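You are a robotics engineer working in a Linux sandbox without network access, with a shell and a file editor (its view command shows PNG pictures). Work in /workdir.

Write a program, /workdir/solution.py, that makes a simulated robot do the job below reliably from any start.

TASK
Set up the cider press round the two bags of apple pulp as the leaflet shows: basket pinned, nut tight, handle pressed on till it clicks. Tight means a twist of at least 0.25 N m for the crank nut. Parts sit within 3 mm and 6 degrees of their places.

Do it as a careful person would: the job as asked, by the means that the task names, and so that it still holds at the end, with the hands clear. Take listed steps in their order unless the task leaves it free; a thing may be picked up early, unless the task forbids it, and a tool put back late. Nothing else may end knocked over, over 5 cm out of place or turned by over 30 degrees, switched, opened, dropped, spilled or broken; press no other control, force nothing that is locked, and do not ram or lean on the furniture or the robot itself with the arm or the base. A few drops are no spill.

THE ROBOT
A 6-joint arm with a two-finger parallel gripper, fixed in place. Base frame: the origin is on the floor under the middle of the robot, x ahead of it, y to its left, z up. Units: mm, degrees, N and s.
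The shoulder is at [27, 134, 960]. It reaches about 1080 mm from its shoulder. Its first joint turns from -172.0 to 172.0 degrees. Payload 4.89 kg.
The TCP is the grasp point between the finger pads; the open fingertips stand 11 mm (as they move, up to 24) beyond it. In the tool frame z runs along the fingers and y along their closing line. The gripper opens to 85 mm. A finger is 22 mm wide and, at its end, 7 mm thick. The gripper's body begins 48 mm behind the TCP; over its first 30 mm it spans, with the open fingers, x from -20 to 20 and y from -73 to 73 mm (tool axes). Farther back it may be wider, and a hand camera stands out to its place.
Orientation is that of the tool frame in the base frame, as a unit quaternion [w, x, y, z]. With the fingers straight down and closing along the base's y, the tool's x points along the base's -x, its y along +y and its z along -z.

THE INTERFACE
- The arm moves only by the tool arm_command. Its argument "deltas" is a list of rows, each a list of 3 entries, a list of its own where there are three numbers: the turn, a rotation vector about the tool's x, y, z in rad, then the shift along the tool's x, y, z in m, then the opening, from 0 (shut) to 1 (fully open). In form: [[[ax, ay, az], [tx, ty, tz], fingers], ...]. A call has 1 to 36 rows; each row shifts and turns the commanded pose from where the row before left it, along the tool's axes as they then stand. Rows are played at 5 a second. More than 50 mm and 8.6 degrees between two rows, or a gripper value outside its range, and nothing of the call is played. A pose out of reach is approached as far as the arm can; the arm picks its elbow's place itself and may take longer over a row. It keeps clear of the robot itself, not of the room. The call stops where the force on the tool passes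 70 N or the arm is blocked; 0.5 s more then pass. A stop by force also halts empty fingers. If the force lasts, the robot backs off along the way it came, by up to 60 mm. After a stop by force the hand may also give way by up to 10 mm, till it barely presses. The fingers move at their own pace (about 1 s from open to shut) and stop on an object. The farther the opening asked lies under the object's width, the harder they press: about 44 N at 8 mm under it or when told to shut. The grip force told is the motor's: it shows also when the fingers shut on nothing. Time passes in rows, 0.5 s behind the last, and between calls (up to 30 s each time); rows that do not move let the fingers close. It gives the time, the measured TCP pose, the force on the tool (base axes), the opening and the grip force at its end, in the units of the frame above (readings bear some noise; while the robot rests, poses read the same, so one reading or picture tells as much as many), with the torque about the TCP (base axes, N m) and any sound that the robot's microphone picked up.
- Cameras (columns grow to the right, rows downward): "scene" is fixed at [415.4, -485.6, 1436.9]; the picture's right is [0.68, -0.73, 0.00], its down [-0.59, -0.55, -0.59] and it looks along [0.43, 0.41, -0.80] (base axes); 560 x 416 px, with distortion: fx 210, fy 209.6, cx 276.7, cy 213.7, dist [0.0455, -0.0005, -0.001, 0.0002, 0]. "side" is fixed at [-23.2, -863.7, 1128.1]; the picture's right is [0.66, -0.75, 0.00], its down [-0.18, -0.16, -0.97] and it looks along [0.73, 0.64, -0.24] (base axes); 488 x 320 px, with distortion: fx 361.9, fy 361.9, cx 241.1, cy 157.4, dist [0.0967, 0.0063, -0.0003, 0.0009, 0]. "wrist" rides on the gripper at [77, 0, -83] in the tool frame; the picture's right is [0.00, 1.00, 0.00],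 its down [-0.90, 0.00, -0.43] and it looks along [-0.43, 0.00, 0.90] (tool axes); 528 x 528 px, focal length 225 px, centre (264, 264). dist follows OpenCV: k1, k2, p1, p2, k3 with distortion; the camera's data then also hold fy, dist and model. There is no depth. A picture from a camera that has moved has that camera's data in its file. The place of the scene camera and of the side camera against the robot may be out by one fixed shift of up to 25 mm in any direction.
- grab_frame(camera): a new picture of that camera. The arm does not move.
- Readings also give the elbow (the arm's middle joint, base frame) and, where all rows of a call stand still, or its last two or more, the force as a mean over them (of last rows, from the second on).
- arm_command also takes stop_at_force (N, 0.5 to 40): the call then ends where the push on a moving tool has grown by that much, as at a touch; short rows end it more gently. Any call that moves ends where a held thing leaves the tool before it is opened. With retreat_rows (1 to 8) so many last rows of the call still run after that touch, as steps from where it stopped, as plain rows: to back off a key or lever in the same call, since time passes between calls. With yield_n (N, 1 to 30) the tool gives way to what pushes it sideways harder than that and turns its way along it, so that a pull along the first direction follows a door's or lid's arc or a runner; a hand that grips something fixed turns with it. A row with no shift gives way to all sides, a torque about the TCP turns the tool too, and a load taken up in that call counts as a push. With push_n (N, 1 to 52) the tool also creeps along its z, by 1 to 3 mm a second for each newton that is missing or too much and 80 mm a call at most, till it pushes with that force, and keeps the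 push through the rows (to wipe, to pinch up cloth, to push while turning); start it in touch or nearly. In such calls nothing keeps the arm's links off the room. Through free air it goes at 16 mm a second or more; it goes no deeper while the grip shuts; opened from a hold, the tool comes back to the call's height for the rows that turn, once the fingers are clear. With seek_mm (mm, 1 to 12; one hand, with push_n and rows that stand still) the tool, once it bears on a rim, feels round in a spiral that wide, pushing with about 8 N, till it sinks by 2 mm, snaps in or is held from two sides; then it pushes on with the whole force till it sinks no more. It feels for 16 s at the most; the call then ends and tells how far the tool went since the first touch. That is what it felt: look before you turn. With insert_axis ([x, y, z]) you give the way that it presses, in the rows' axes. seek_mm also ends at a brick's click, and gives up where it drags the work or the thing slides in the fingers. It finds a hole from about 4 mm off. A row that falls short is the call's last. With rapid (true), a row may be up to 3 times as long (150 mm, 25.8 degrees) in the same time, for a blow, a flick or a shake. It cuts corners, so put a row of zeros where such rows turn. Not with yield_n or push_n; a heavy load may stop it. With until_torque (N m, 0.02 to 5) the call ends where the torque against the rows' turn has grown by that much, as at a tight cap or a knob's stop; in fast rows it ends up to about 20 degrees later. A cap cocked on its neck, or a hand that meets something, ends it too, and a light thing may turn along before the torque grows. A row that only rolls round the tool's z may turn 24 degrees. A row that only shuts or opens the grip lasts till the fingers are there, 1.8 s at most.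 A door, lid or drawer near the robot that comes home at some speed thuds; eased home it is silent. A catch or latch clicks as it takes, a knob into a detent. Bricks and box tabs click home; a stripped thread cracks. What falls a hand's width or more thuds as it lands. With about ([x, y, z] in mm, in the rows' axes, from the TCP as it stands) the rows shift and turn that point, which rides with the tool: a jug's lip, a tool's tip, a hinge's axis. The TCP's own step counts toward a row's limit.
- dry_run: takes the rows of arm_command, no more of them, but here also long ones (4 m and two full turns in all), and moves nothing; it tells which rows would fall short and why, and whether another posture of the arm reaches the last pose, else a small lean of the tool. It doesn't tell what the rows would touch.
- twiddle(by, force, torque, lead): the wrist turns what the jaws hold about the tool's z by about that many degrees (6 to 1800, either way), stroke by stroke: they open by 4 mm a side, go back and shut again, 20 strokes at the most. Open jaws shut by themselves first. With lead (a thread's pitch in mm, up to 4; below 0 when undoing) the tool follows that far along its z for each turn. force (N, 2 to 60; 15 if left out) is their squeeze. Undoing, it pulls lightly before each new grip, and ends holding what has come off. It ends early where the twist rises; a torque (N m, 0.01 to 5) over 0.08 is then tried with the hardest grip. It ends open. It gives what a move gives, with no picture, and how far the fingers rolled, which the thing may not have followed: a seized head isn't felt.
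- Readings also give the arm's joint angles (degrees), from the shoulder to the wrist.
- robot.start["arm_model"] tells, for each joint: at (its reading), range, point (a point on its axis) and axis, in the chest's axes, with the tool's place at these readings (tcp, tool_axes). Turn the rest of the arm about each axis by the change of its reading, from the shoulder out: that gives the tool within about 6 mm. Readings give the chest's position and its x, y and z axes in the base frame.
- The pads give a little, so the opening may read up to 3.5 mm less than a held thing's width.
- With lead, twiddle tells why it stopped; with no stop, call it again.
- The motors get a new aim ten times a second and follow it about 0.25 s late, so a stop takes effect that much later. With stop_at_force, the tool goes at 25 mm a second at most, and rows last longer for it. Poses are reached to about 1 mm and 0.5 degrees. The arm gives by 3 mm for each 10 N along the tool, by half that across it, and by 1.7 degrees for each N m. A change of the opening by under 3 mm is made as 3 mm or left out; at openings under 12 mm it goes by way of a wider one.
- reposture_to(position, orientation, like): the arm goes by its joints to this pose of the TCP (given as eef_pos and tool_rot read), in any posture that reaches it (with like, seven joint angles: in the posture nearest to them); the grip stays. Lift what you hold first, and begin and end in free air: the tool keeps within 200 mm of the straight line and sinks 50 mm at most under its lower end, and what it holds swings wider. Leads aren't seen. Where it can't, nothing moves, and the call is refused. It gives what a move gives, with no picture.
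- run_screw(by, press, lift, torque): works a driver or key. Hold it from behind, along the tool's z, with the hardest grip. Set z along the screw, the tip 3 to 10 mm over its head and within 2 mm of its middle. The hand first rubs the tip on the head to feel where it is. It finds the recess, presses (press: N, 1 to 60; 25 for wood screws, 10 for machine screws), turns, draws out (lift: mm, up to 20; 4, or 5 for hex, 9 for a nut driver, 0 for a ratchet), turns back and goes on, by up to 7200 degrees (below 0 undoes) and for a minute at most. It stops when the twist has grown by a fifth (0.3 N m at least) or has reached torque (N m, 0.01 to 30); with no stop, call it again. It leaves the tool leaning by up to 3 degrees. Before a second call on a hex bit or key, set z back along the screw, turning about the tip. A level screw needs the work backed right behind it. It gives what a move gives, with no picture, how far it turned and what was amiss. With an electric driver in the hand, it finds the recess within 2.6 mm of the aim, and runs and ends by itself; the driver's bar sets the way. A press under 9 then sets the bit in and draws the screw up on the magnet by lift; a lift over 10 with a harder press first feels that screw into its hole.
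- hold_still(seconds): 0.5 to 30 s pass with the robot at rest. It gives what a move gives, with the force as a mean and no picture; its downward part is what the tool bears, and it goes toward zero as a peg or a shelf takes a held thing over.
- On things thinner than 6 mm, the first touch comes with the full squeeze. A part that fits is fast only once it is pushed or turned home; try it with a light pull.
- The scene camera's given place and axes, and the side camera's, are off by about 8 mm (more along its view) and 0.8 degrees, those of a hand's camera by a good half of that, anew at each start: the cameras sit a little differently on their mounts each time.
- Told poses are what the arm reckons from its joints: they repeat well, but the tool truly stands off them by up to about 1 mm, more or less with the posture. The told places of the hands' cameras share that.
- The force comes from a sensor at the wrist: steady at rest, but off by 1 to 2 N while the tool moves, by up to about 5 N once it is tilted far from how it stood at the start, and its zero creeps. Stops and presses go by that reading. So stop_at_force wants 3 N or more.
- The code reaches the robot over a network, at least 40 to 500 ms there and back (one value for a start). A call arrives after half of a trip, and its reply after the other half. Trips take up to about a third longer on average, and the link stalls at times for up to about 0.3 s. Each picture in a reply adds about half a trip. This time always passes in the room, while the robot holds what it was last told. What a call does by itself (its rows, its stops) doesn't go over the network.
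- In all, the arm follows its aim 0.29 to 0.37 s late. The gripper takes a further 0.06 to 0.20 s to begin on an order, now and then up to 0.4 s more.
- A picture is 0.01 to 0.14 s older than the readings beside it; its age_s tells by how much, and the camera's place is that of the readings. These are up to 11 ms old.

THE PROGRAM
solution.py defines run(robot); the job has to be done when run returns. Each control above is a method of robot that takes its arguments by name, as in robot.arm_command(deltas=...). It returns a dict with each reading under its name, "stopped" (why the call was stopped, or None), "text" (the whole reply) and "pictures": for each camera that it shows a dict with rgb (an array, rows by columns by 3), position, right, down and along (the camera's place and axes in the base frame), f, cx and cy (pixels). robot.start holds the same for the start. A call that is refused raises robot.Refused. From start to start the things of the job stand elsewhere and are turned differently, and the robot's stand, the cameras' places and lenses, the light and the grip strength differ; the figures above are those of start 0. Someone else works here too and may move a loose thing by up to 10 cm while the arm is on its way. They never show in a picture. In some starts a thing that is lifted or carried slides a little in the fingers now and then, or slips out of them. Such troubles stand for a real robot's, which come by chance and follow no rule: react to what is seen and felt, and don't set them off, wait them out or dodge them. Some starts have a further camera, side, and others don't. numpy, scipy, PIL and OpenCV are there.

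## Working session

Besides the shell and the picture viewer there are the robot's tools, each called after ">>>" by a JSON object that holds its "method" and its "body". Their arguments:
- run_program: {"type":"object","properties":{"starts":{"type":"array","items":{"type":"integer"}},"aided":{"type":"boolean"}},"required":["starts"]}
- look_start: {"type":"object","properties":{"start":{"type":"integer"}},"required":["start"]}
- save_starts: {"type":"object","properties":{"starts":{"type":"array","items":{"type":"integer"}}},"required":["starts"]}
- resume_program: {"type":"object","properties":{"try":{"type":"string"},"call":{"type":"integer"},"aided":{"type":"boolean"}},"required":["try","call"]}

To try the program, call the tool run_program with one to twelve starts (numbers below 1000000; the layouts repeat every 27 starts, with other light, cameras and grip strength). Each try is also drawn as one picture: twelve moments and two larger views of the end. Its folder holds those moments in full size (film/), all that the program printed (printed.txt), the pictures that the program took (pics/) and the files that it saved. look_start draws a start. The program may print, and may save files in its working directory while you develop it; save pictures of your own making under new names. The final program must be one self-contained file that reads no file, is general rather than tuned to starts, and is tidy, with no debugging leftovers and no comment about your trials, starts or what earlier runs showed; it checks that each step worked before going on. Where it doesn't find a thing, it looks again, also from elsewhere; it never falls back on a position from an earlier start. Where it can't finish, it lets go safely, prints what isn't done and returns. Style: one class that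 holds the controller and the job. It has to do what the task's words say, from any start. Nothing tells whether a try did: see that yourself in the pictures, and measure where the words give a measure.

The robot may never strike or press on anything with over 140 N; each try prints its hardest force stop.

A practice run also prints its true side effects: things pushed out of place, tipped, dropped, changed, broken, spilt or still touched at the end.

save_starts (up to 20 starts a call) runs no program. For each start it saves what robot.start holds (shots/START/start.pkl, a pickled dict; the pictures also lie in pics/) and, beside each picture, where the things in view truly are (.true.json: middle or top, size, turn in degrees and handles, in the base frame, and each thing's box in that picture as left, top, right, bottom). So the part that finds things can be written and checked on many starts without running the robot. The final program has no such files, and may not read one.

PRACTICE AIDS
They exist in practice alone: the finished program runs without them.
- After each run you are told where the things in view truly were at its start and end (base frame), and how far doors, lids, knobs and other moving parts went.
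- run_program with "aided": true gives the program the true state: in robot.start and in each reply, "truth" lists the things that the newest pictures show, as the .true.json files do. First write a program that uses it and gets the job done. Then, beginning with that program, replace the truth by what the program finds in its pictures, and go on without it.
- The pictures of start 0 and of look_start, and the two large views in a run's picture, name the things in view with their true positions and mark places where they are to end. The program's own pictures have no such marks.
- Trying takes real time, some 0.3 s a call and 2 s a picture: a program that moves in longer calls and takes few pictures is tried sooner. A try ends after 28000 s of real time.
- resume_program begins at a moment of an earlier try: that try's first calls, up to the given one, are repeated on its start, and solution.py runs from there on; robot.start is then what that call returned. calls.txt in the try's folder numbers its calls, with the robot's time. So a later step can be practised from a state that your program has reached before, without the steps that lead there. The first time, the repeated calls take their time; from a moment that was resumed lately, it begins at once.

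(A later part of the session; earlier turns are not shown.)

```bash
cd /workdir && ls -la . src dev && wc -l src/*.py
```

```text
.:
total 124
drwxr-xr-x 10 agent agent  4096 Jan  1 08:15 .
drwxr-xr-x 22 root  root   4096 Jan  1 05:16 ..
drwxr-xr-x  2 agent agent  4096 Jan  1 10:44 __pycache__
drwxr-xr-x  2 agent agent  4096 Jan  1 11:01 dev
drwxr-xr-x  2 agent agent  4096 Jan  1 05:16 pics
drwxr-xr-x 41 agent agent  4096 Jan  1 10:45 runs
drwxr-xr-x 32 agent agent  4096 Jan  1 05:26 shots
-rw-r--r--  1 agent agent 80446 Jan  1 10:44 solution.py
drwxr-xr-x  2 agent agent  4096 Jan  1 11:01 src
drwxr-xr-x  3 agent agent  4096 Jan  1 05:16 start0
drwxr-xr-x  3 agent agent  4096 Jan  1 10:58 tmp

dev:
total 116
drwxr-xr-x  2 agent agent 4096 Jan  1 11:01 .
drwxr-xr-x 10 agent agent 4096 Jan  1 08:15 ..
-rw-r--r--  1 agent agent 3495 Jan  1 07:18 base.py
-rw-r--r--  1 agent agent 2605 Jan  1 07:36 colstats.py
-rw-r--r--  1 agent agent  405 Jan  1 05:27 e1.py
-rw-r--r--  1 agent agent 1516 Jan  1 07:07 e2.py
-rw-r--r--  1 agent agent 1686 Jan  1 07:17 e3.py
-rw-r--r--  1 agent agent  812 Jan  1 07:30 e4.py
-rw-r--r--  1 agent agent 8486 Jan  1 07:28 geo.py
-rw-r--r--  1 agent agent  387 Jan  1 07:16 kin.py
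-rw-r--r--  1 agent agent 1860 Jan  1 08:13 lib.py
-rw-r--r--  1 agent agent  442 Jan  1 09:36 m_job.py
-rw-r--r--  1 agent agent  593 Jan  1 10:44 m_reach.py
-rw-r--r--  1 agent agent  165 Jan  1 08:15 m_survey.py
-rw-r--r--  1 agent agent 1585 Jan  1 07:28 measure.py
-rw-r--r--  1 agent agent 4068 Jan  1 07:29 measure2.py
-rwxr-xr-x  1 agent agent  434 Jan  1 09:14 mk.sh
-rw-r--r--  1 agent agent 3634 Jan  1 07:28 models.py
-rw-r--r--  1 agent agent 1701 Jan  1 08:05 parfit.py
-rw-r--r--  1 agent agent 2535 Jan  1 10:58 rep.py
-rw-r--r--  1 agent agent  990 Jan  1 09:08 show.py
-rw-r--r--  1 agent agent 2427 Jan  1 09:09 t_plan.py
-rw-r--r--  1 agent agent 3247 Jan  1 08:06 t_search.py
-rw-r--r--  1 agent agent 2179 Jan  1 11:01 t_survey.py
-rw-r--r--  1 agent agent 1594 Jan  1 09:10 t_why.py
-rw-r--r--  1 agent agent 1095 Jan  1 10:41 top.py
-rw-r--r--  1 agent agent 3274 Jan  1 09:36 wrap.py

src:
total 124
drwxr-xr-x  2 agent agent  4096 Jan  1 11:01 .
drwxr-xr-x 10 agent agent  4096 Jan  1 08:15 ..
-rw-r--r--  1 agent agent  7295 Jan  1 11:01 a_geometry.py
-rw-r--r--  1 agent agent  9077 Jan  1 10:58 b_kit.py
-rw-r--r--  1 agent agent  8935 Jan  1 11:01 c_vision.py
-rw-r--r--  1 agent agent 12355 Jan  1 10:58 d_search.py
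-rw-r--r--  1 agent agent  9232 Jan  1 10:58 e_reach.py
-rw-r--r--  1 agent agent 21587 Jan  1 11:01 f_press.py
-rw-r--r--  1 agent agent 29247 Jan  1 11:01 g_handle.py
  191 src/a_geometry.py
  156 src/b_kit.py
  174 src/c_vision.py
  220 src/d_search.py
  183 src/e_reach.py
  391 src/f_press.py
  532 src/g_handle.py
 1847 total
```

```bash
cd /workdir && cat src/a_geometry.py src/b_kit.py
```

```text
"""Sets up a cider press round two bags of apple pulp, in the leaflet's order.

Every part has a mesh model. Parts are found by colour and outline in the wrist camera's pictures
and located by fitting the model's edges; the same fit calibrates the camera and tells how a part
sits in the fingers. Grasps and paths are chosen against the arm's reach and a height map of the
table. Units: mm, degrees, N. Poses are 4 x 4 matrices.
"""
import math
from contextlib import suppress
from functools import lru_cache
from itertools import product
from types import SimpleNamespace

import cv2
import numpy as np
from scipy.ndimage import gaussian_filter, maximum_filter1d
from scipy.spatial import ConvexHull, cKDTree
from scipy.spatial.transform import Rotation


# ---------------------------------------------------------------- poses

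def unit(v):
    v = np.asarray(v, float)
    return v / np.linalg.norm(v, axis=-1, keepdims=True)


def frame(rot=np.eye(3), pos=(0, 0, 0)):
    pose = np.eye(4)
    pose[:3, :3], pose[:3, 3] = rot, pos
    return pose


def shift(x, y, z):
    return frame(pos=(x, y, z))


def turn(axis, degrees):
    c, s = np.cos(np.radians(degrees)), np.sin(np.radians(degrees))
    i, j = {"x": (1, 2), "y": (2, 0), "z": (0, 1)}[axis]
    pose = np.eye(4)
    pose[i, i], pose[i, j], pose[j, i], pose[j, j] = c, -s, s, c
    return pose


def twist(v):
    """The pose of a shift v[:3] and a rotation vector v[3:] (rad)."""
    return frame(Rotation.from_rotvec(v[3:]).as_matrix(), v[:3])


def inv(pose):
    return frame(pose[:3, :3].T, -pose[:3, :3].T @ pose[:3, 3])


def rigid(pose):
    """The pose without the rounding errors that long products gather."""
    u, _, vt = np.linalg.svd(pose[:3, :3])
    return frame(u @ vt, pose[:3, 3])


def apply(pose, points):
    return np.asarray(points, float) @ pose[:3, :3].T + pose[:3, 3]


def raised(pose, height):
    return shift(0, 0, height) @ pose


def angle_between(a, b):
    return np.degrees(np.arccos(np.clip((np.sum(a[:3, :3] * b[:3, :3]) - 1) / 2, -1, 1)))


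def distance(a, b):
    return np.linalg.norm(a[:3, 3] - b[:3, 3])


def between(a, b, step, degrees=7):
    """Evenly spaced poses on the straight way from a to b, with b but without a."""
    n = max(1, math.ceil(distance(a, b) / step), math.ceil(angle_between(a, b) / degrees))
    spin = Rotation.from_matrix(a[:3, :3].T @ b[:3, :3]).as_rotvec()
    return [frame(a[:3, :3] @ Rotation.from_rotvec(spin * t).as_matrix(), a[:3, 3] + (b - a)[:3, 3] * t)
            for t in np.arange(1, n + 1) / n]


def heading(v):
    return np.degrees(np.arctan2(v[1], v[0]))


def towards(degrees):
    return turn("z", degrees)[:3, 0]


def wrapped(degrees, period=360):
    return (degrees + period / 2) % period - period / 2


def pointing(yaw, lean=0):
    """Fingers down, leant about their closing line to point toward yaw; the camera is behind."""
    return turn("z", yaw) @ turn("y", 180 - lean)


# ---------------------------------------------------------------- meshes

def loft(rings, closed):
    """Vertices and outward triangles of the solid through a row of cross-sections."""
    rings = np.asarray(rings, float)
    n, m = rings.shape[:2]
    faces = []
    for i, j in product(range(n if closed else n - 1), range(m)):
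        a, b = i * m + j, i * m + (j + 1) % m
        c, d = (i + 1) % n * m + j, (i + 1) % n * m + (j + 1) % m
        faces += [(a, c, d), (a, d, b)]
    if not closed:
        last = (n - 1) * m
        for j in range(1, m - 1):
            faces += [(0, j, j + 1), (last, last + j + 1, last + j)]
    vertices, faces = rings.reshape(-1, 3), np.array(faces)
    volume = np.sum(vertices[faces[:, 0]] * np.cross(vertices[faces[:, 1]], vertices[faces[:, 2]]))
    return vertices, faces if volume > 0 else faces[:, ::-1]


def lathe(profile, n=32, arc=None, at=np.eye(4)):
    r, z = np.array(profile, float).T
    a = np.radians(np.linspace(*arc, n + 1) if arc else np.arange(n) * 360 / n)[:, None]
    return loft(apply(at, np.stack([r * np.cos(a), r * np.sin(a), z + 0 * a], -1)), not arc)


def tube(r0, r1, z0, z1, n=32, arc=None, at=np.eye(4)):
    return lathe([(r0, z0), (r1, z0), (r1, z1), (r0, z1)], n, arc, at)


def prism(outline, z0, z1, at=np.eye(4)):
    return loft([apply(at, [(x, y, z) for x, y in outline]) for z in (z0, z1)], False)


def box(x0, x1, y0, y1, z0, z1):
    return prism([(x0, y0), (x1, y0), (x1, y1), (x0, y1)], z0, z1)


def half_disc(profile, gap, n=24):
    """A turned profile, cut off along y = gap."""
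    r, z = np.array(profile, float).T
    first = np.arcsin(gap / r)
    a = first + (np.pi - 2 * first) * np.linspace(0, 1, n + 1)[:, None]
    return loft(np.stack([r * np.cos(a), r * np.sin(a), z + 0 * a], -1), False)


def skin(solids, spacing):
    """Points spread over the solids' surfaces."""
    points = []
    for vertices, faces in solids:
        for corners in vertices[faces]:
            longest = np.linalg.norm(np.roll(corners, 1, 0) - np.roll(corners, 2, 0), axis=1).argmax()
            a, b, c = np.roll(corners, -longest, 0)
            u, v = np.meshgrid(*[np.linspace(0, 1, int(np.linalg.norm(e - a) / spacing) + 2) for e in (b, c)])
            inside = u + v < 1.001
            points.append(a + u[inside, None] * (b - a) + v[inside, None] * (c - a))
    points = np.vstack(points)
    cells = np.round(points / (0.6 * spacing)).astype(np.int64) @ (1, 1 << 20, 1 << 40)
    return points[np.unique(cells, return_index=True)[1]]


def make_shape(spacing=2.5, grain=1.0, **painted):
    """A part's model, from its solids by colour: triangles, sample points on the edges that can
    show, and surface points."""
    solids = sum(painted.values(), [])
    starts = np.cumsum([0] + [len(v) for v, _ in solids])
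    vertices = np.vstack([v for v, _ in solids])
    faces = np.vstack([f + s for (_, f), s in zip(solids, starts)])
    normals = np.cross(vertices[faces[:, 1]] - vertices[faces[:, 0]], vertices[faces[:, 2]] - vertices[faces[:, 0]])
    real = np.linalg.norm(normals, axis=1) > 1e-6
    faces, normals = faces[real], unit(normals[real])
    sides = {}
    for k, face in enumerate(faces.tolist()):
        for a, b in zip(face, face[1:] + face[:1]):
            sides.setdefault((min(a, b), max(a, b)), []).append(k)
    rows = []
    for (a, b), pair in sides.items():
        if len(pair) == 2 and normals[pair[0]] @ normals[pair[1]] < 0.9995:
            n = max(1, round(np.linalg.norm(vertices[a] - vertices[b]) / spacing))
            rows += [(a, b, *pair, (i + 0.5) / n) for i in range(n)]
    rows = np.array(rows)
    a, b, left, right = rows[:, :4].astype(int).T
    middle = (vertices.min(0) + vertices.max(0)) / 2
    return SimpleNamespace(
        vertices=vertices, faces=faces, normals=normals, middle=middle, round=False, palette=None,
        radius=np.linalg.norm(vertices - middle, axis=1).max(),
        points=vertices[a] + (vertices[b] - vertices[a]) * rows[:, 4:], tangents=unit(vertices[b] - vertices[a]),
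        left=normals[left], right=normals[right], crease=np.sum(normals[left] * normals[right], 1) < 0.6,
        fine=skin(solids, grain), medium=skin(solids, 2 * grain), coarse=skin(solids, 6 * grain),
        paints={paint: skin(some, 2 * spacing) for paint, some in painted.items() if paint != "steel"})


# ---------------------------------------------------------------- the kit
# A part's frame has its origin under its bottom face, on its own or the spindle's axis.
# The pan's spout points along -y. Heights are measured from the table top.

PAN_FLOOR, SPINDLE_TOP = 36.0, 171.0
GRID_TOP, BAG_TOP, BOARD_TOP, BLOCK_TOP, PLATE_TOP = 44.0, 96.0, 110.0, 134.0, 154.0
EYE_X, EYE_TOP, BLOCK_X = 82.2, 54.5, 28.0
PIN_SHAFT, STAND_TOP = 23.0, 24.0
NUT_HUB, PEG_X, ARM_TOP, PEG_TOP = 38.6, 48.0, 18.0, 31.5
LEAFLET_SLOPE, PITCH = 60.0, 2.0
TIGHT_TORQUE = 0.42  # N m; well over the 0.25 asked for


def kit_shapes():
    def disc(hole, radius, thick, hub, height, n=40):
        return [lathe([(hole, 0), (radius, 0), (radius, thick), (hub, thick), (hub, height), (hole, height)], n)]

    def basket_half(eye, colour):
        staves = [tube(60.3, 68.1, 0, 70, 2, (81.5 + k * 19.65, 98.5 + k * 19.65)) for k in range(-4, 5)]
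        hoops = [tube(68.1, 70.1, z, z + 14.5, 24, (3, 177)) for z in (9.4, 39.6)]
        eyes = [tube(3.6, 8.6, eye, eye + 6.2, 20, at=shift(x, 0, 0)) for x in (-EYE_X, EYE_X)]
        return make_shape(3.5, wood=staves, **{colour: hoops + eyes})

    pan = [tube(89, 93.3, 33, 48.5, 56, (-81, 261)), tube(0, 89, 33, PAN_FLOOR, 56), box(-12, 12, -119.5, -88, 33, 35.9)]
    spindle = lathe([(0, PAN_FLOOR), (6.8, PAN_FLOOR), (6.8, SPINDLE_TOP - 2), (5.3, SPINDLE_TOP), (0, SPINDLE_TOP)], 24)
    for s in (-1, 1):
        pan += [box(s * 12, s * 15.2, -119.5, -92, 33, 45), box(s * 60.7, s * 72, -1, 1, PAN_FLOOR, 44)]
    lug = [(71.7, PAN_FLOOR), (77.4, PAN_FLOOR), (77.4, 44.5), (73.9, 44.5), (71.7, 41.5)]
    pan += [prism(lug, -4.8, 4.8, turn("z", a) @ turn("x", 90)) for a in (55, 125, 235, 305)]

    angles = np.radians(np.arange(48) * 7.5)
    hub = loft([[(q * np.cos(a), q * np.sin(a), z) for q, z in ((7.3, 0), (r, 0), (r, 20), (7.3, 20))]
                for a, r in zip(angles, 18.15 + 1.3 * np.cos(6 * angles))], True)
    ball = [(10 * np.sin(a), 15 - 10 * np.cos(a)) for a in np.radians(np.arange(0, 181, 22.5))]
    nut = [hub, box(16, 55.7, -6.5, 6.5, 11.5, ARM_TOP), box(-25, -16, -5, 5, 11.5, ARM_TOP), lathe(ball, 16, at=shift(-32.9, 0, 0))]
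    peg = tube(0, 3.9, ARM_TOP, PEG_TOP, 16, at=shift(PEG_X, 0, 0))

    bag = [(15.7, 0), (52.5, 0), (55, 1.4), (56, 5), (56.8, 26), (56, 46.5), (55, 49.9), (52.5, 51.3), (15.7, 51.3)]
    board = [half_disc([(9.4, 0), (58, 0), (58, 14), (9.4, 14)], 2), box(-6.5, 6.5, 22.2, 49.7, 14, 29.5)]
    shaft = [(0, 0), (1.2, 0), (2.5, 4), (2.5, PIN_SHAFT), (0, PIN_SHAFT)]
    head = [(0, PIN_SHAFT), (7.4, PIN_SHAFT), (7.4, 38), (6.4, 39), (0, 39)]
    handle = [(0, 12), (4.2, 12), (4.2, 0), (9, 0), (9.3, 12.8), (11.1, 22), (11.3, 30.6), (10.8, 35.3), (7.9, 37.8), (0, 37.8)]
    leaflet = prism([(-8, 0), (150, 0), (150, 270), (147, 270)], -220, 220, turn("x", 90))
    return {
        "pan": make_shape(3.5, blue=pan, steel=[spindle]),
        "leaflet": make_shape(10, 3, white=[leaflet]),
        "red half": basket_half(48.3, "red"),
        "black half": basket_half(40.4, "black"),
        "grid": make_shape(white=disc(7.8, 58.6, 8, 13, 22)),
        "bag": make_shape(pulp=[lathe(bag, 24, (6, 174))]),
        "board": make_shape(wood=board),
        "plate": make_shape(blue=disc(8.1, 42, 7, 14.9, 20)),
        "nut": make_shape(2, red=nut, steel=[peg]),
        "block": make_shape(brown=[box(-11.8, 11.8, -41.7, 41.7, 0, 23.7)]),
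        "stand": make_shape(2, brown=disc(3.4, 17.5, 4, 11.1, STAND_TOP, 24)),
        "handle": make_shape(1.5, brown=[lathe(handle, 20)]),
        "pin": make_shape(1.2, gold=[lathe(head, 20)], steel=[lathe(shaft, 12)]),
    }


def kit_grips():
    """The usual grips of each part, and makeshift ones for when it lies awry. A grip is the middle of the
    contact, the closing line, the width, how far below the contact the fingertips may go, and a cost."""
    def round_grips(height, width, depth, cost=0, x=0):
        return [((x, 0, height), towards(yaw), width, depth, cost) for yaw in range(0, 180, 15)]

    def wall_grips(angles, radius, height, width, depth, cost):
        return [(radius * towards(a) + (0, 0, height), towards(a), width, depth, cost + ((a - 90) / 70) ** 2) for a in angles]

    def face_grips(thickness, depth, *spots):
        return [((x, y, thickness / 2), (0, 0, 1), thickness, depth, 2) for x, y in spots]

    staves = 90 + np.arange(-4, 5) * 19.65
    half = (wall_grips(staves, 64.2, 63, 7.8, 7.5, 0) + wall_grips(staves, 64.2, 66, 7.8, 4.5, 0.5),
            wall_grips(staves, 64.2, 5, 7.8, 4, 1) + face_grips(70, 8, (-63, 13), (63, 13), (0, 64)))
    return {
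        "black half": half, "red half": half,
        "grid": (round_grips(16, 26, 6.5), face_grips(8, 8, (-46, 0))),
        "plate": (round_grips(14.5, 29.8, 6), face_grips(7, 8, (-32, 0))),
        "pin": (round_grips(31.5, 14.8, 6.5) + round_grips(34, 14.8, 6.5, 0.3), face_grips(39, 6, (0, 0))),
        "handle": (round_grips(28, 22.4, 9.5), face_grips(37.8, 8, (0, 0))),
        "nut": ([((0, 0, 11), towards(yaw), NUT_HUB, 9, 0) for yaw in (75, 105)] + round_grips(25.5, 7.8, 5.5, 1.5, PEG_X),
                face_grips(20, 6, (0, 0))),
        "board": ([((0, 36, 23), towards(0), 13, 7, 0), ((0, 36, 23), towards(90), 27.5, 7, 0.8)],
                  [((x, 30, 7), towards(90), 56, 7, 1.5) for x in (-10, 10)] + face_grips(14, 8, (-32, 22), (32, 22))),
        "bag": ([(apply(turn("z", 6 * s), (u * s, v, 40)), towards(90 + 6 * s), 2 * v, 12, cost)
                 for s in (-1, 1) for u, v, cost in ((26, 27.4, 0), (30, 26.8, 0.6))],
                wall_grips((15, 90, 165), 36.2, 42, 41, 7, 1) + face_grips(51.3, 10, (-32, 20), (0, 36), (32, 20))),
        "block": ([((0, y, z), towards(0), 23.6, depth, cost + abs(y) / 50)
                   for y in (0, -14, 14, -22, 22, -30, 30) for z, depth, cost in ((15, 8, 0), (20.5, 3.7, 0.8))],
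                  face_grips(23.7, 5, (0, -25), (0, 0), (0, 25)))}


def make_kit():
    """What is known of each kind of thing: its shape, number, grips, symmetry and ways to lie."""
    kit, grips = {}, kit_grips()
    for name, shape in kit_shapes().items():
        shape.round = name in ("grid", "plate", "stand", "pin", "handle")
        tilt = {"pin": 90, "handle": 85}.get(name, 0)
        yaws = [0] if shape.round and not tilt else range(0, 180 if name == "block" else 360, 15)
        rolls = range(0, 360, {"block": 90, "bag": 180}.get(name, 360))
        kit[name] = SimpleNamespace(
            name=name, shape=shape, grips=grips.get(name), count=2 if name in ("bag", "board", "block", "pin", "stand") else 1,
            twins=[shift(*shape.middle) @ turn("y", roll) @ shift(*-shape.middle) for roll in rolls],
            rests=[turn("z", yaw) @ lying(shape, turn("y", tilt)) for yaw in yaws])
    return kit


def righted(kind, pose):
    """Of the poses that look alike, the most upright; a round thing gets its y axis level."""
    if kind.shape.round:
        return pose @ turn("z", heading(-pose[2]))
    return max((pose @ twin for twin in kind.twins), key=lambda twin: twin[2, 2])


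def resting(kind, pose, table):
    """The pose that a thing takes when it is set on the table from this one."""
    level_axis = 0 if kind.rests[0][2, 2] > 0.9 else 2
    return shift(*apply(pose, kind.shape.middle)[:2], table) @ turn("z", heading(pose[:, level_axis])) @ kind.rests[0]


def lying(shape, tilt):
    """The pose in which a shape, tilted so, rests on the level 0 with its middle over the origin."""
    x, y, _ = apply(tilt, shape.middle)
    return shift(-x, -y, -apply(tilt, shape.vertices)[:, 2].min() if tilt[2, 2] < 0.99 else 0) @ tilt


# ---------------------------------------------------------------- the hand

CAMERA = frame(np.array([[0, -0.9029, -0.4298], [1, 0, 0], [0, -0.4298, 0.9029]]), (76.8, 0, -82.8))


def fingertip(opening):
    """How far the fingertips stand beyond the TCP; the links swing forward as they shut."""
    return np.sqrt(57.15 ** 2 - (opening / 2 - 5.4) ** 2) - 32.4


def finger_solids(opening):
    h, tip = opening / 2, fingertip(opening)
    knee_y, knee_z = np.interp(opening, [0, 40, 85], [65, 70, 71]), np.interp(opening, [0, 40, 85], [-73, -78, -95])
    outer = [(h + 1, tip - 38), (h + 12, tip - 34), (h + 31, tip - 44), (h + 33, tip - 56), (knee_y, knee_z + 8),
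             (knee_y, knee_z - 6), (30, -92), (30, -48), (h + 3, tip - 50)]
    inner = [(h + 1, tip - 42), (h + 13, tip - 46), (20, -80), (7, -74)]
    side = frame(np.array([[0, 0, 1], [1, 0, 0], [0, 1, 0]]))
    solids = [prism([(-30, -48), (30, -48), (44, -75), (38, -98), (-38, -98), (-44, -75)], -18, 18, side)]
    for s in (-1, 1):
        solids += [prism([(s * y, z) for y, z in outer], -15, 15, side),
                   prism([(s * y, z) for y, z in inner], -19.5, 19.5, side)]
    return [box(-11, 11, s * h, s * (h + 7), tip - 38, tip) for s in (-1, 1)] + solids


def housing_solids():
    return [tube(0, 39, -150, -98, 16), box(-58, -36, -25, 25, -124, -80),
            box(64, 104, -18, 18, -122, -80), box(38, 70, -8, 8, -134, -108)]
```

```bash
cd /workdir && cat src/c_vision.py src/d_search.py
```

```text
# ---------------------------------------------------------------- pictures and edges

def make_picture(data, opening, mount):
    told = rigid(frame(np.array([data["right"], data["down"], data["along"]]).T, data["position"]))
    pic = SimpleNamespace(soft=cv2.GaussianBlur(data["rgb"].astype(np.float32), (0, 0), 0.7), f=data["f"],
                          centre=np.array([data["cx"], data["cy"]]) - 0.5, told=told, paints=None)
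    remount(pic, mount)
    mask = np.zeros(data["rgb"].shape[:2], np.uint8)
    for vertices, faces in finger_solids(opening) + housing_solids()[:1]:
        seen = apply(inv(CAMERA @ mount), vertices)
        seen[:, 2] = np.maximum(seen[:, 2], 5)
        for corners in np.round(pixels(pic, seen)[faces]).astype(np.int32):
            cv2.fillConvexPoly(mask, corners, 1)
    pic.hand = cv2.dilate(mask, np.ones((7, 7), np.uint8)) > 0
    return pic


def remount(pic, mount):
    pic.pose = pic.told @ mount
    pic.view = inv(pic.pose)


def pixels(pic, seen):
    """Picture coordinates of points given in the camera's frame."""
    return seen[..., :2] / seen[..., 2:] * pic.f + pic.centre


def on_plane(pic, uv, height):
    """Where the rays through picture points meet a level plane (far away if they never do)."""
    xy = (np.asarray(uv, float) - pic.centre) / pic.f
    rays = np.concatenate([xy, np.ones_like(xy[..., :1])], -1) @ pic.pose[:3, :3].T
    return pic.pose[:3, 3] + rays * (height - pic.pose[2, 3]) / np.minimum(rays[..., 2:], -1e-3)


def in_view(pic, seen):
    """Which points of the camera's frame fall inside the picture and beside the hand."""
    uv = np.round(pixels(pic, np.c_[seen[:, :2], np.maximum(seen[:, 2], 1)])).astype(int)
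    good = (seen[:, 2] > 20) & ((uv > 5) & (uv < np.array(pic.hand.shape[::-1]) - 6)).all(1)
    good[good] = ~pic.hand[uv[good, 1], uv[good, 0]]
    return good


def hidden(seen, placed):
    """Which points of the camera's frame lie behind any of the (shape, pose in that frame)."""
    behind = np.zeros(len(seen), bool)
    if not len(seen):
        return behind
    uv = seen[:, :2] / seen[:, 2:]
    low, high, sight = uv.min(0), uv.max(0), unit(seen)
    for shape, pose in placed:
        middle = apply(pose, shape.middle)
        if np.min(middle @ middle - np.maximum(sight @ middle, 0) ** 2) > shape.radius ** 2:
            continue
        corners = apply(pose, shape.vertices)[shape.faces]
        facing = np.sum(shape.normals @ pose[:3, :3].T * corners[:, 0], 1) < -1e-3
        corners = corners[facing & (corners[:, :, 2].min(1) > 5)]
        flat = corners[..., :2] / corners[..., 2:]
        corners = corners[((flat.max(1) > low) & (flat.min(1) < high)).all(1)]
        if len(corners):
            share = np.linalg.inv(corners.transpose(0, 2, 1)).transpose(1, 0, 2).astype(np.float32) @ seen.T.astype(np.float32)
            behind |= ((share.min(0) > 0) & (share.sum(0) > 1 + 1 / seen[:, 2])).any(0)
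    return behind


def visible_edges(pic, shape, pose, scene):
    """Indices of the shape's edge points that the picture should show."""
    local = pic.view @ pose
    to_eye = inv(local)[:3, 3] - shape.points
    left, right = np.sum(shape.left * to_eye, 1) > 0, np.sum(shape.right * to_eye, 1) > 0
    seen = apply(local, shape.points)
    index = np.flatnonzero((left != right) | (shape.crease & left))
    index = index[in_view(pic, seen[index])]
    return index[~hidden(seen[index], [(shape, local)] + [(s, pic.view @ p) for s, p in scene])]


def match_edges(pic, seen, tangents, reach):
    """Normals in the picture, offsets along them to the nearest strong edge, and those edges' weights."""
    uv = pixels(pic, seen)
    along = pixels(pic, seen + tangents * 0.1) - uv
    along /= np.linalg.norm(along, axis=1, keepdims=True) + 1e-9
    normal = along[:, ::-1] * (1, -1)
    steps = np.arange(-reach - 1.5, reach + 1.6, 0.5)
    line = uv[:, None] + normal[:, None] * steps[:, None]
    profile = sum(cv2.remap(pic.soft, (line + along[:, None] * k).astype(np.float32), None, cv2.INTER_LINEAR,
                            borderMode=cv2.BORDER_REPLICATE) for k in (-1.2, 0, 1.2)) / 3
    slope = np.linalg.norm(profile[:, 2:] - profile[:, :-2], axis=2)
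    peak = (slope[:, 1:-1] >= slope[:, :-2]) & (slope[:, 1:-1] > slope[:, 2:])
    merit = peak * np.minimum(slope[:, 1:-1], 25) * np.exp(-0.5 * (steps[2:-2] / (0.7 * reach)) ** 2)
    rows, k = np.arange(len(seen)), merit.argmax(1)
    before, top, after = slope[rows, k], slope[rows, k + 1], slope[rows, k + 2]
    offset = steps[k + 2] + 0.25 * (after - before) / np.maximum(2 * top - before - after, 1e-3) * peak[rows, k]
    return normal, offset, np.clip((top - 3) / 9, 0, 1) * peak[rows, k]


def edge_equations(pic, shape, pose, index, reach):
    """Weighted edge offsets, and their derivatives by a motion of the part (about its middle, in base
    axes) and by a motion of the camera."""
    local = pic.view @ pose
    seen = apply(local, shape.points[index])
    normal, offset, weight = match_edges(pic, seen, shape.tangents[index] @ local[:3, :3].T, reach)
    pull = np.c_[normal, -np.sum(normal * seen[:, :2], 1) / seen[:, 2]] * pic.f / seen[:, 2:]
    in_base = pull @ pic.pose[:3, :3].T
    lever = (shape.points[index] - shape.middle) @ pose[:3, :3].T
    return (offset, weight / (1 + (offset / (reach / 4)) ** 2),
            np.c_[in_base, np.cross(lever, in_base)], -np.c_[pull, np.cross(seen, pull)])


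def moved(shape, pose, motion):
    middle = apply(pose, shape.middle)
    return rigid(shift(*middle) @ twist(motion) @ shift(*-middle) @ pose)


def freedom(shifts, turns, axes=np.eye(3)):
    """Stiffness of a pose that may be off by about so many mm and degrees along the given axes."""
    both = np.kron(np.eye(2), axes)
    return both @ np.diag(1 / np.r_[shifts, np.radians(turns)] ** 2) @ both.T * 4


ON_TABLE = freedom((30, 30, 0.1), (0.05, 0.05, 30))
ANYHOW = freedom((15, 15, 15), (25, 25, 25))


def fit(pics, shape, pose, stiffness, scene=(), reaches=(6, 4, 3, 2, 2)):
    """Moves the pose till the model's edges lie on the pictures'. Returns the pose, the share of edge
    points that then match, and how many were in view."""
    total = np.zeros(6)
    if shape.round:
        spin = np.r_[0, 0, 0, pose[:3, 2]]
        stiffness = stiffness + 1e8 * np.outer(spin, spin)
    for step, reach in enumerate(reaches):
        if step % 2 == 0:
            shown = [(pic, visible_edges(pic, shape, pose, scene)) for pic in pics]
        terms = [edge_equations(pic, shape, pose, index, reach)[:3] for pic, index in shown if len(index)]
        if not terms:
            return pose, 0.0, 0
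        offset, weight, rows = (np.concatenate(t) for t in zip(*terms))
        motion = np.linalg.solve(stiffness + rows.T @ (rows * weight[:, None]), rows.T @ (weight * offset) - stiffness @ total)
        total += motion
        pose = moved(shape, pose, motion)
    return pose, float(np.mean(weight)), len(weight)


def refit(pics, shape, pose, firm, loose, scene, guesses=()):
    """A fit close to the pose, or a wider one if that is clearly better; also tells whether it was."""
    close = fit(pics, shape, pose, firm, scene, (5, 3, 3, 2, 2))
    wide = max((fit(pics, shape, guess, loose, scene, (12, 9, 6, 4, 3, 2, 2)) for guess in [pose, *guesses]),
               key=lambda f: f[1] * min(1, f[2] / (0.7 * close[2] + 1)))
    NOTE("refit %.2f %.2f" % (close[1], wide[1]), close[2], wide[2], "%.1f %.1f" % (gap(shape, close[0], pose), gap(shape, wide[0], pose)))
    return (*wide, True) if wide[1] > max(0.3, close[1] + 0.07) else (*close, False)


def calibrate(pics, parts, mount, reaches):
    """Fits the camera's mount, the table's height and the poses of the parts on it together.
    Returns the mount and how far the table is higher than was thought."""
    rise = 0.0
    for reach in reaches:
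        size = 7 + 3 * len(parts)
        matrix, vector = np.diag([0.1] * 3 + [1e3] * 3 + [0.01] + [0.01, 0.01, 10] * len(parts)), np.zeros(size)
        for (k, part), pic in product(enumerate(parts), pics):
            index = visible_edges(pic, part.kind.shape, part.pose, [(p.kind.shape, p.pose) for p in parts if p is not part])
            if len(index):
                offset, weight, by_part, by_camera = edge_equations(pic, part.kind.shape, part.pose, index, reach)
                rows, columns = np.c_[by_camera, by_part[:, [2, 0, 1, 5]]], np.r_[0:7, 7 + 3 * k:10 + 3 * k]
                matrix[np.ix_(columns, columns)] += rows.T @ (rows * weight[:, None])
                vector[columns] += rows.T @ (weight * offset)
        step = np.linalg.solve(matrix, vector)
        mount, rise = mount @ twist(step[:6]), rise + step[6]
        for part, (x, y, yaw) in zip(parts, step[7:].reshape(-1, 3)):
            part.pose = moved(part.kind.shape, part.pose, np.array([x, y, step[6], 0, 0, yaw]))
        for pic in pics:
            remount(pic, mount)
    return mount, rise


# ---------------------------------------------------------------- finding things

COLOUR_BINS = (30, 40, 12)


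def ramp(x, low, high):
    return np.clip((x - low) / (high - low), 0, 1)


def paint(pic, table, spot):
    """Notes each pixel's colour and how well it matches each paint, taking the table round the spot as grey."""
    logs = np.log(pic.soft + 6)
    ground = on_plane(pic, np.stack(np.meshgrid(*[np.arange(n) for n in logs.shape[1::-1]]), -1)[::4, ::4], table)
    apart = np.where(pic.hand[::4, ::4], np.inf, np.linalg.norm(ground[..., :2] - spot[:2], axis=2))
    sample = logs[::4, ::4][apart <= max(300, np.quantile(apart, 0.1))]
    chroma = sample - sample[:, 1:2]
    plain = np.abs(chroma - np.median(chroma, 0)).max(1)
    red, green, blue = np.moveaxis(logs - np.median(sample[plain <= np.quantile(plain, 0.4)], 0), -1, 0)
    a, b, light = red - green, blue - green, green
    bins = ((a + 0.3) / 0.06, (b + 1.5) / 0.06, (light + 2.4) / 0.25)
    pic.colours = np.ravel_multi_index([c.astype(int) for c in bins], COLOUR_BINS, mode="clip")
    scarlet = ramp(a + b, 0.17, 0.32)
    warm = ramp(a - b, 0.1, 0.22) * (1 - scarlet)
    pic.paints = {
        "blue": ramp(b - a, 0.15, 0.3), "red": scarlet, "black": ramp(-light, 0.3, 0.7) * (1 - scarlet),
        "white": ramp(light, 0.03, 0.15) * ramp(a - b, 0.35, 0.25), "pulp": warm * ramp(a, 0.36, 0.26) * ramp(a, 0, 0.05),
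        "gold": warm * ramp(a + b, 0, -0.08), "wood": warm * ramp(a, 0.08, 0.16),
        "brown": warm * ramp(a, 0.05, 0.12) * ramp(1.6 * a + b, -0.08, 0.02)}


def shadow(points, eye, level):
    """Where points appear on a level plane, seen from the eye."""
    return eye[:2] + (points[..., :2] - eye[:2]) * (eye[2] - level) / np.maximum(eye[2] - points[..., 2:], 1)


def suspects(pic, shape, rests, table, scene, most):
    """(score, pose) of the places on the table where the picture shows the shape's outline in its paints."""
    cell, eye = float(np.clip(shape.radius / 22, 1.5, 7)), pic.pose[:3, 3]
    n = int(min(1.5 * (eye[2] - table), 650) / cell)
    corner = eye[:2] - n * cell
    xs, ys = np.meshgrid(*[(c + np.arange(2 * n) * cell).astype(np.float32) for c in corner])
    seen = [xs * r[0] + ys * r[1] + np.float32(table * r[2] + r[3]) for r in pic.view[:3].astype(np.float32)]
    u, v = (seen[k] / np.maximum(seen[2], 1) * np.float32(pic.f) + np.float32(pic.centre[k]) for k in (0, 1))
    own = np.max([pic.paints[p] for p in shape.paints], 0) - 0.5
    own[pic.hand] = 0
    own[render(pic, scene)[1] > 0] = -0.25
    own = cv2.remap(own.astype(np.float32), u, v, cv2.INTER_LINEAR)
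    size = int(shape.radius / cell) | 1
    patch = cv2.blur(np.maximum(own, 0), (size, size)) - cv2.blur(np.maximum(own, 0), (2 * size + 1, 2 * size + 1))
    rows, columns = np.nonzero((patch > 0.012) & (patch == cv2.dilate(patch, np.ones((size + 4, size + 4), np.uint8))))
    found = []
    for k in np.argsort(-patch[rows, columns])[:most]:
        spot = shadow(np.r_[corner + np.array([columns[k], rows[k]]) * cell, table], eye, table + shape.middle[2])
        tries = [best_outline(own, corner, cell, eye, shape, shift(*spot, table) @ rest, table, 1.0) for rest in rests]
        tries = [best_outline(own, corner, cell, eye, shape, pose, table, 0.3)
                 for _, pose in sorted(tries, key=lambda t: -t[0])[:len(tries) // 2 + 1]]
        least = max(0.25, max(score for score, _ in tries) - 0.15)
        tries = [(score + fit([pic], shape, pose, ON_TABLE, (), (4, 3))[1], pose) for score, pose in tries if score > least]
        found += sorted(tries, key=lambda t: -t[0])[:2]
    return found


def best_outline(own, corner, cell, eye, shape, pose, table, play):
    """Slides the shape's outline about the pose over a top view of its paints; gives score and pose."""
    share = (apply(pose, shape.middle)[2] - table) / (eye[2] - table)
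    points = np.vstack(list(shape.paints.values()))
    cells = np.round((shadow(apply(pose, points), eye, table) - corner) / cell).astype(int)
    low = cells.min(0) - 4
    width, depth = cells.max(0) + 5 - low
    play = int(play * shape.radius / cell)
    if max(width, depth) > 300:
        return 0, pose
    inside = np.zeros((depth, width), np.uint8)
    inside[cells[:, 1] - low[1], cells[:, 0] - low[0]] = 1
    inside = cv2.morphologyEx(inside, cv2.MORPH_CLOSE, np.ones((5, 5), np.uint8))
    ring = cv2.dilate(inside, np.ones((7, 7), np.uint8)) - inside
    window = cv2.warpAffine(own, np.array([[1.0, 0, play - low[0]], [0, 1, play - low[1]]]), (width + 2 * play, depth + 2 * play))
    _, score, _, at = cv2.minMaxLoc(cv2.matchTemplate(window, (inside / inside.sum() - ring / ring.sum()).astype(np.float32), cv2.TM_CCORR))
    return score, shift(*(np.array(at) - play) * cell * (1 - share), 0) @ pose


def render(pic, scene):
    """For each pixel, the depth of the nearest thing and its number, counted from 1; 0 where there is none."""
    keys = np.full(pic.hand.shape, 64e4, np.float32)
    for number, (shape, pose) in enumerate(scene, 1):
        seen = apply(pic.view @ pose, shape.fine if distance(pose, pic.pose) < 250 or shape.radius > 150 else shape.medium)
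        seen = seen[in_view(pic, seen)]
        u, v = np.round(pixels(pic, seen)).astype(int).T
        np.minimum.at(keys, (v, u), (np.round(seen[:, 2]) * 64 + number).astype(np.float32))
    return np.divmod(cv2.erode(keys, np.ones((3, 3), np.uint8)).astype(int), 64)


def learn_palettes(pics, scene):
    """Gives each shape of the scene the histogram of the colours it shows; returns that of the background."""
    size = np.prod(COLOUR_BINS)
    counts = np.zeros((len(scene) + 1) * size)
    for pic in pics:
        number = render(pic, scene)[1]
        inner = (cv2.morphologyEx(number.astype(np.uint8), cv2.MORPH_GRADIENT, np.ones((5, 5), np.uint8)) == 0) & ~pic.hand
        counts += np.bincount(number[inner] * size + pic.colours[inner], minlength=len(counts))
    counts = gaussian_filter(counts.reshape(-1, *COLOUR_BINS), (0, 0.7, 0.7, 0.9)).reshape(-1, size) + 1e-9
    for shape, _ in scene:
        own = sum(count for count, (other, _) in zip(counts[1:], scene) if other is shape)
        shape.palette = own / own.sum()
    return counts[0] / counts[0].sum()


def colour_support(pics, shape, scene, background, table):
    """A function that tells how much the pictures speak for the shape at points in space: its colours
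    show there, and what else is known to be on that line of sight has others."""
    palettes, maps = np.array([background] + [background if s.palette is None else s.palette for s, _ in scene]), []
    for pic in pics:
        depth, number = render(pic, scene)
        odds = np.log((shape.palette[pic.colours] + 1e-4) / (palettes[number, pic.colours] + 1e-4))
        odds = cv2.GaussianBlur(np.clip(odds, -3, 2).astype(np.float32), (0, 0), 1) * ~pic.hand
        maps.append((pic, depth.astype(np.float32), np.pad(odds[6:-6, 6:-6], 6)))

    def support(points):
        total = -np.clip(table - 1 - points[:, 2], 0, 6) * len(maps) / 2
        for pic, depth, odds in maps:
            seen = apply(pic.view, points)
            seen[:, 2] = np.maximum(seen[:, 2], 1)
            u, v = np.clip(pixels(pic, seen) + 0.5, 0, np.array(odds.shape[::-1]) - 1).astype(int).T
            total += odds[v, u] * (seen[:, 2] < depth[v, u] + 3)
        return total
    return support


def hunt(support, shape, region):
    """(score, pose) of the poses, any way up, that put the shape where the support is highest."""
    rng, values = np.random.default_rng(1), support(region)
    seeds = region[np.argsort(-values)[:min(1500, np.sum(values > 0.3 * values.max()))]]
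    if not len(seeds):
        return []
    points = rng.choice(shape.medium, 120) - shape.middle
    spins = Rotation.from_quat(rng.normal(size=(8000, 4))).as_matrix()
    middles = rng.choice(seeds, len(spins)) - np.einsum("nij,nj->ni", spins, rng.choice(points, len(spins)))

    def rate(spins, middles):
        return support((points @ spins.transpose(0, 2, 1) + middles[:, None]).reshape(-1, 3)).reshape(len(spins), -1).mean(1)

    scores = rate(spins, middles)
    for keep, rounds, stride in ((1200, 12, 0.35), (300, 40, 0.2), (100, 50, 0.08)):
        best = np.argsort(-scores)[:keep]
        spins, middles, scores = spins[best], middles[best], scores[best]
        for _ in range(rounds):
            step = rng.normal(size=(keep, 6)) * rng.random((keep, 2)).repeat(3, 1) * stride
            spun, shifted = Rotation.from_rotvec(1.5 * step[:, 3:]).as_matrix() @ spins, middles + step[:, :3] * shape.radius
            rates = rate(spun, shifted)
            better = rates > scores
            spins[better], middles[better], scores[better] = spun[better], shifted[better], rates[better]
    return [(score, frame(spin, middle) @ shift(*-shape.middle)) for score, spin, middle in zip(scores, spins, middles)]


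def paint_match(pics, shape, pose, scene):
    """How well the pictures show the shape's paints where they should; the worst paint counts most."""
    shares = []
    for name, points in shape.paints.items():
        values = []
        for pic in pics:
            seen = apply(pic.view @ pose, points[::len(points) // 150 + 1])
            seen = seen[in_view(pic, seen)]
            seen = seen[~hidden(seen, [(s, pic.view @ p) for s, p in [(shape, pose), *scene]])]
            u, v = np.round(pixels(pic, seen)).astype(int).T
            values += list(pic.paints[name][v, u])
        if len(values) > 4:
            shares.append(np.mean(values))
    return float(np.sqrt(np.mean(shares) * np.min(shares))) if shares else 0.0


def gap(shape, a, b):
    """How far apart two poses of a shape put its outermost points."""
    if shape.round:
        ends = [(0, 0, 0), (0, 0, 2 * max(shape.middle[2], shape.radius / 2))]
        return np.linalg.norm(apply(a, ends) - apply(b, ends), axis=1).max()
    return np.linalg.norm(apply(a, shape.vertices) - apply(b, shape.vertices), axis=1).max()


def overlaps(shape, pose, scene):
    """Whether a shape at this pose would share its room with another thing."""
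    points = apply(pose, shape.coarse)
    near = [apply(p, s.medium) for s, p in scene
            if np.linalg.norm(apply(p, s.middle) - apply(pose, shape.middle)) < s.radius + shape.radius]
    return bool(near) and np.mean(cKDTree(np.vstack(near)).query(points)[0] < 3) > 0.2


def landmarks(pics):
    """Points in space that are seen alike in two pictures taken one after the other."""
    sift, points = cv2.SIFT_create(contrastThreshold=0.02), [np.zeros((0, 3))]
    features = [sift.detectAndCompute(cv2.resize(p.soft.mean(2), None, fx=2, fy=2).astype(np.uint8),
                                      np.kron(~p.hand, np.ones((2, 2))).astype(np.uint8)) for p in pics]
    for a, b, (keys_a, codes_a), (keys_b, codes_b) in zip(pics, pics[1:], features, features[1:]):
        if min(len(keys_a), len(keys_b)) < 10:
            continue
        uv = np.array([(keys_a[m.queryIdx].pt, keys_b[m.trainIdx].pt)
                       for m in cv2.BFMatcher(crossCheck=True).match(codes_a, codes_b)]) / 2 - 0.25
        u, v = (unit(np.c_[(uv[:, k] - p.centre) / p.f, np.ones(len(uv))] @ p.pose[:3, :3].T) for k, p in enumerate((a, b)))
        base, normal = b.pose[:3, 3] - a.pose[:3, 3], np.cross(u, v)
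        sine = np.linalg.norm(normal, axis=1) + 1e-9
        depth = np.sum(np.cross(base, v) * normal, 1) / sine ** 2
        good = (sine > 0.1) & (np.abs(normal @ base) / sine < 3) & (depth > 100)
        points.append(a.pose[:3, 3] + u[good] * depth[good, None])
    return np.vstack(points)


def leaflet_pose(points, table):
    """The pose of the sloping sheet that most of the points above the table lie on, and their number."""
    points = points[(points[:, 2] > table + 25) & (points[:, 2] < table + 270)]
    best = (0, None)
    for yaw in np.arange(-180, 180, 1.0) if len(points) else ():
        x, y, z = apply(turn("z", -yaw), points).T
        foot = x - (z - table) / np.tan(np.radians(LEAFLET_SLOPE))
        level = (np.abs(foot[:, None] - foot) < 4) & (np.abs(y[:, None] - y) < 330)
        on = level[level.sum(1).argmax()]
        if on.sum() > best[0]:
            side = np.mean(np.quantile(y[on], (0.01, 0.99)))
            best = (on.sum(), turn("z", yaw) @ shift(np.median(foot[on]), side, table))
    return best
```

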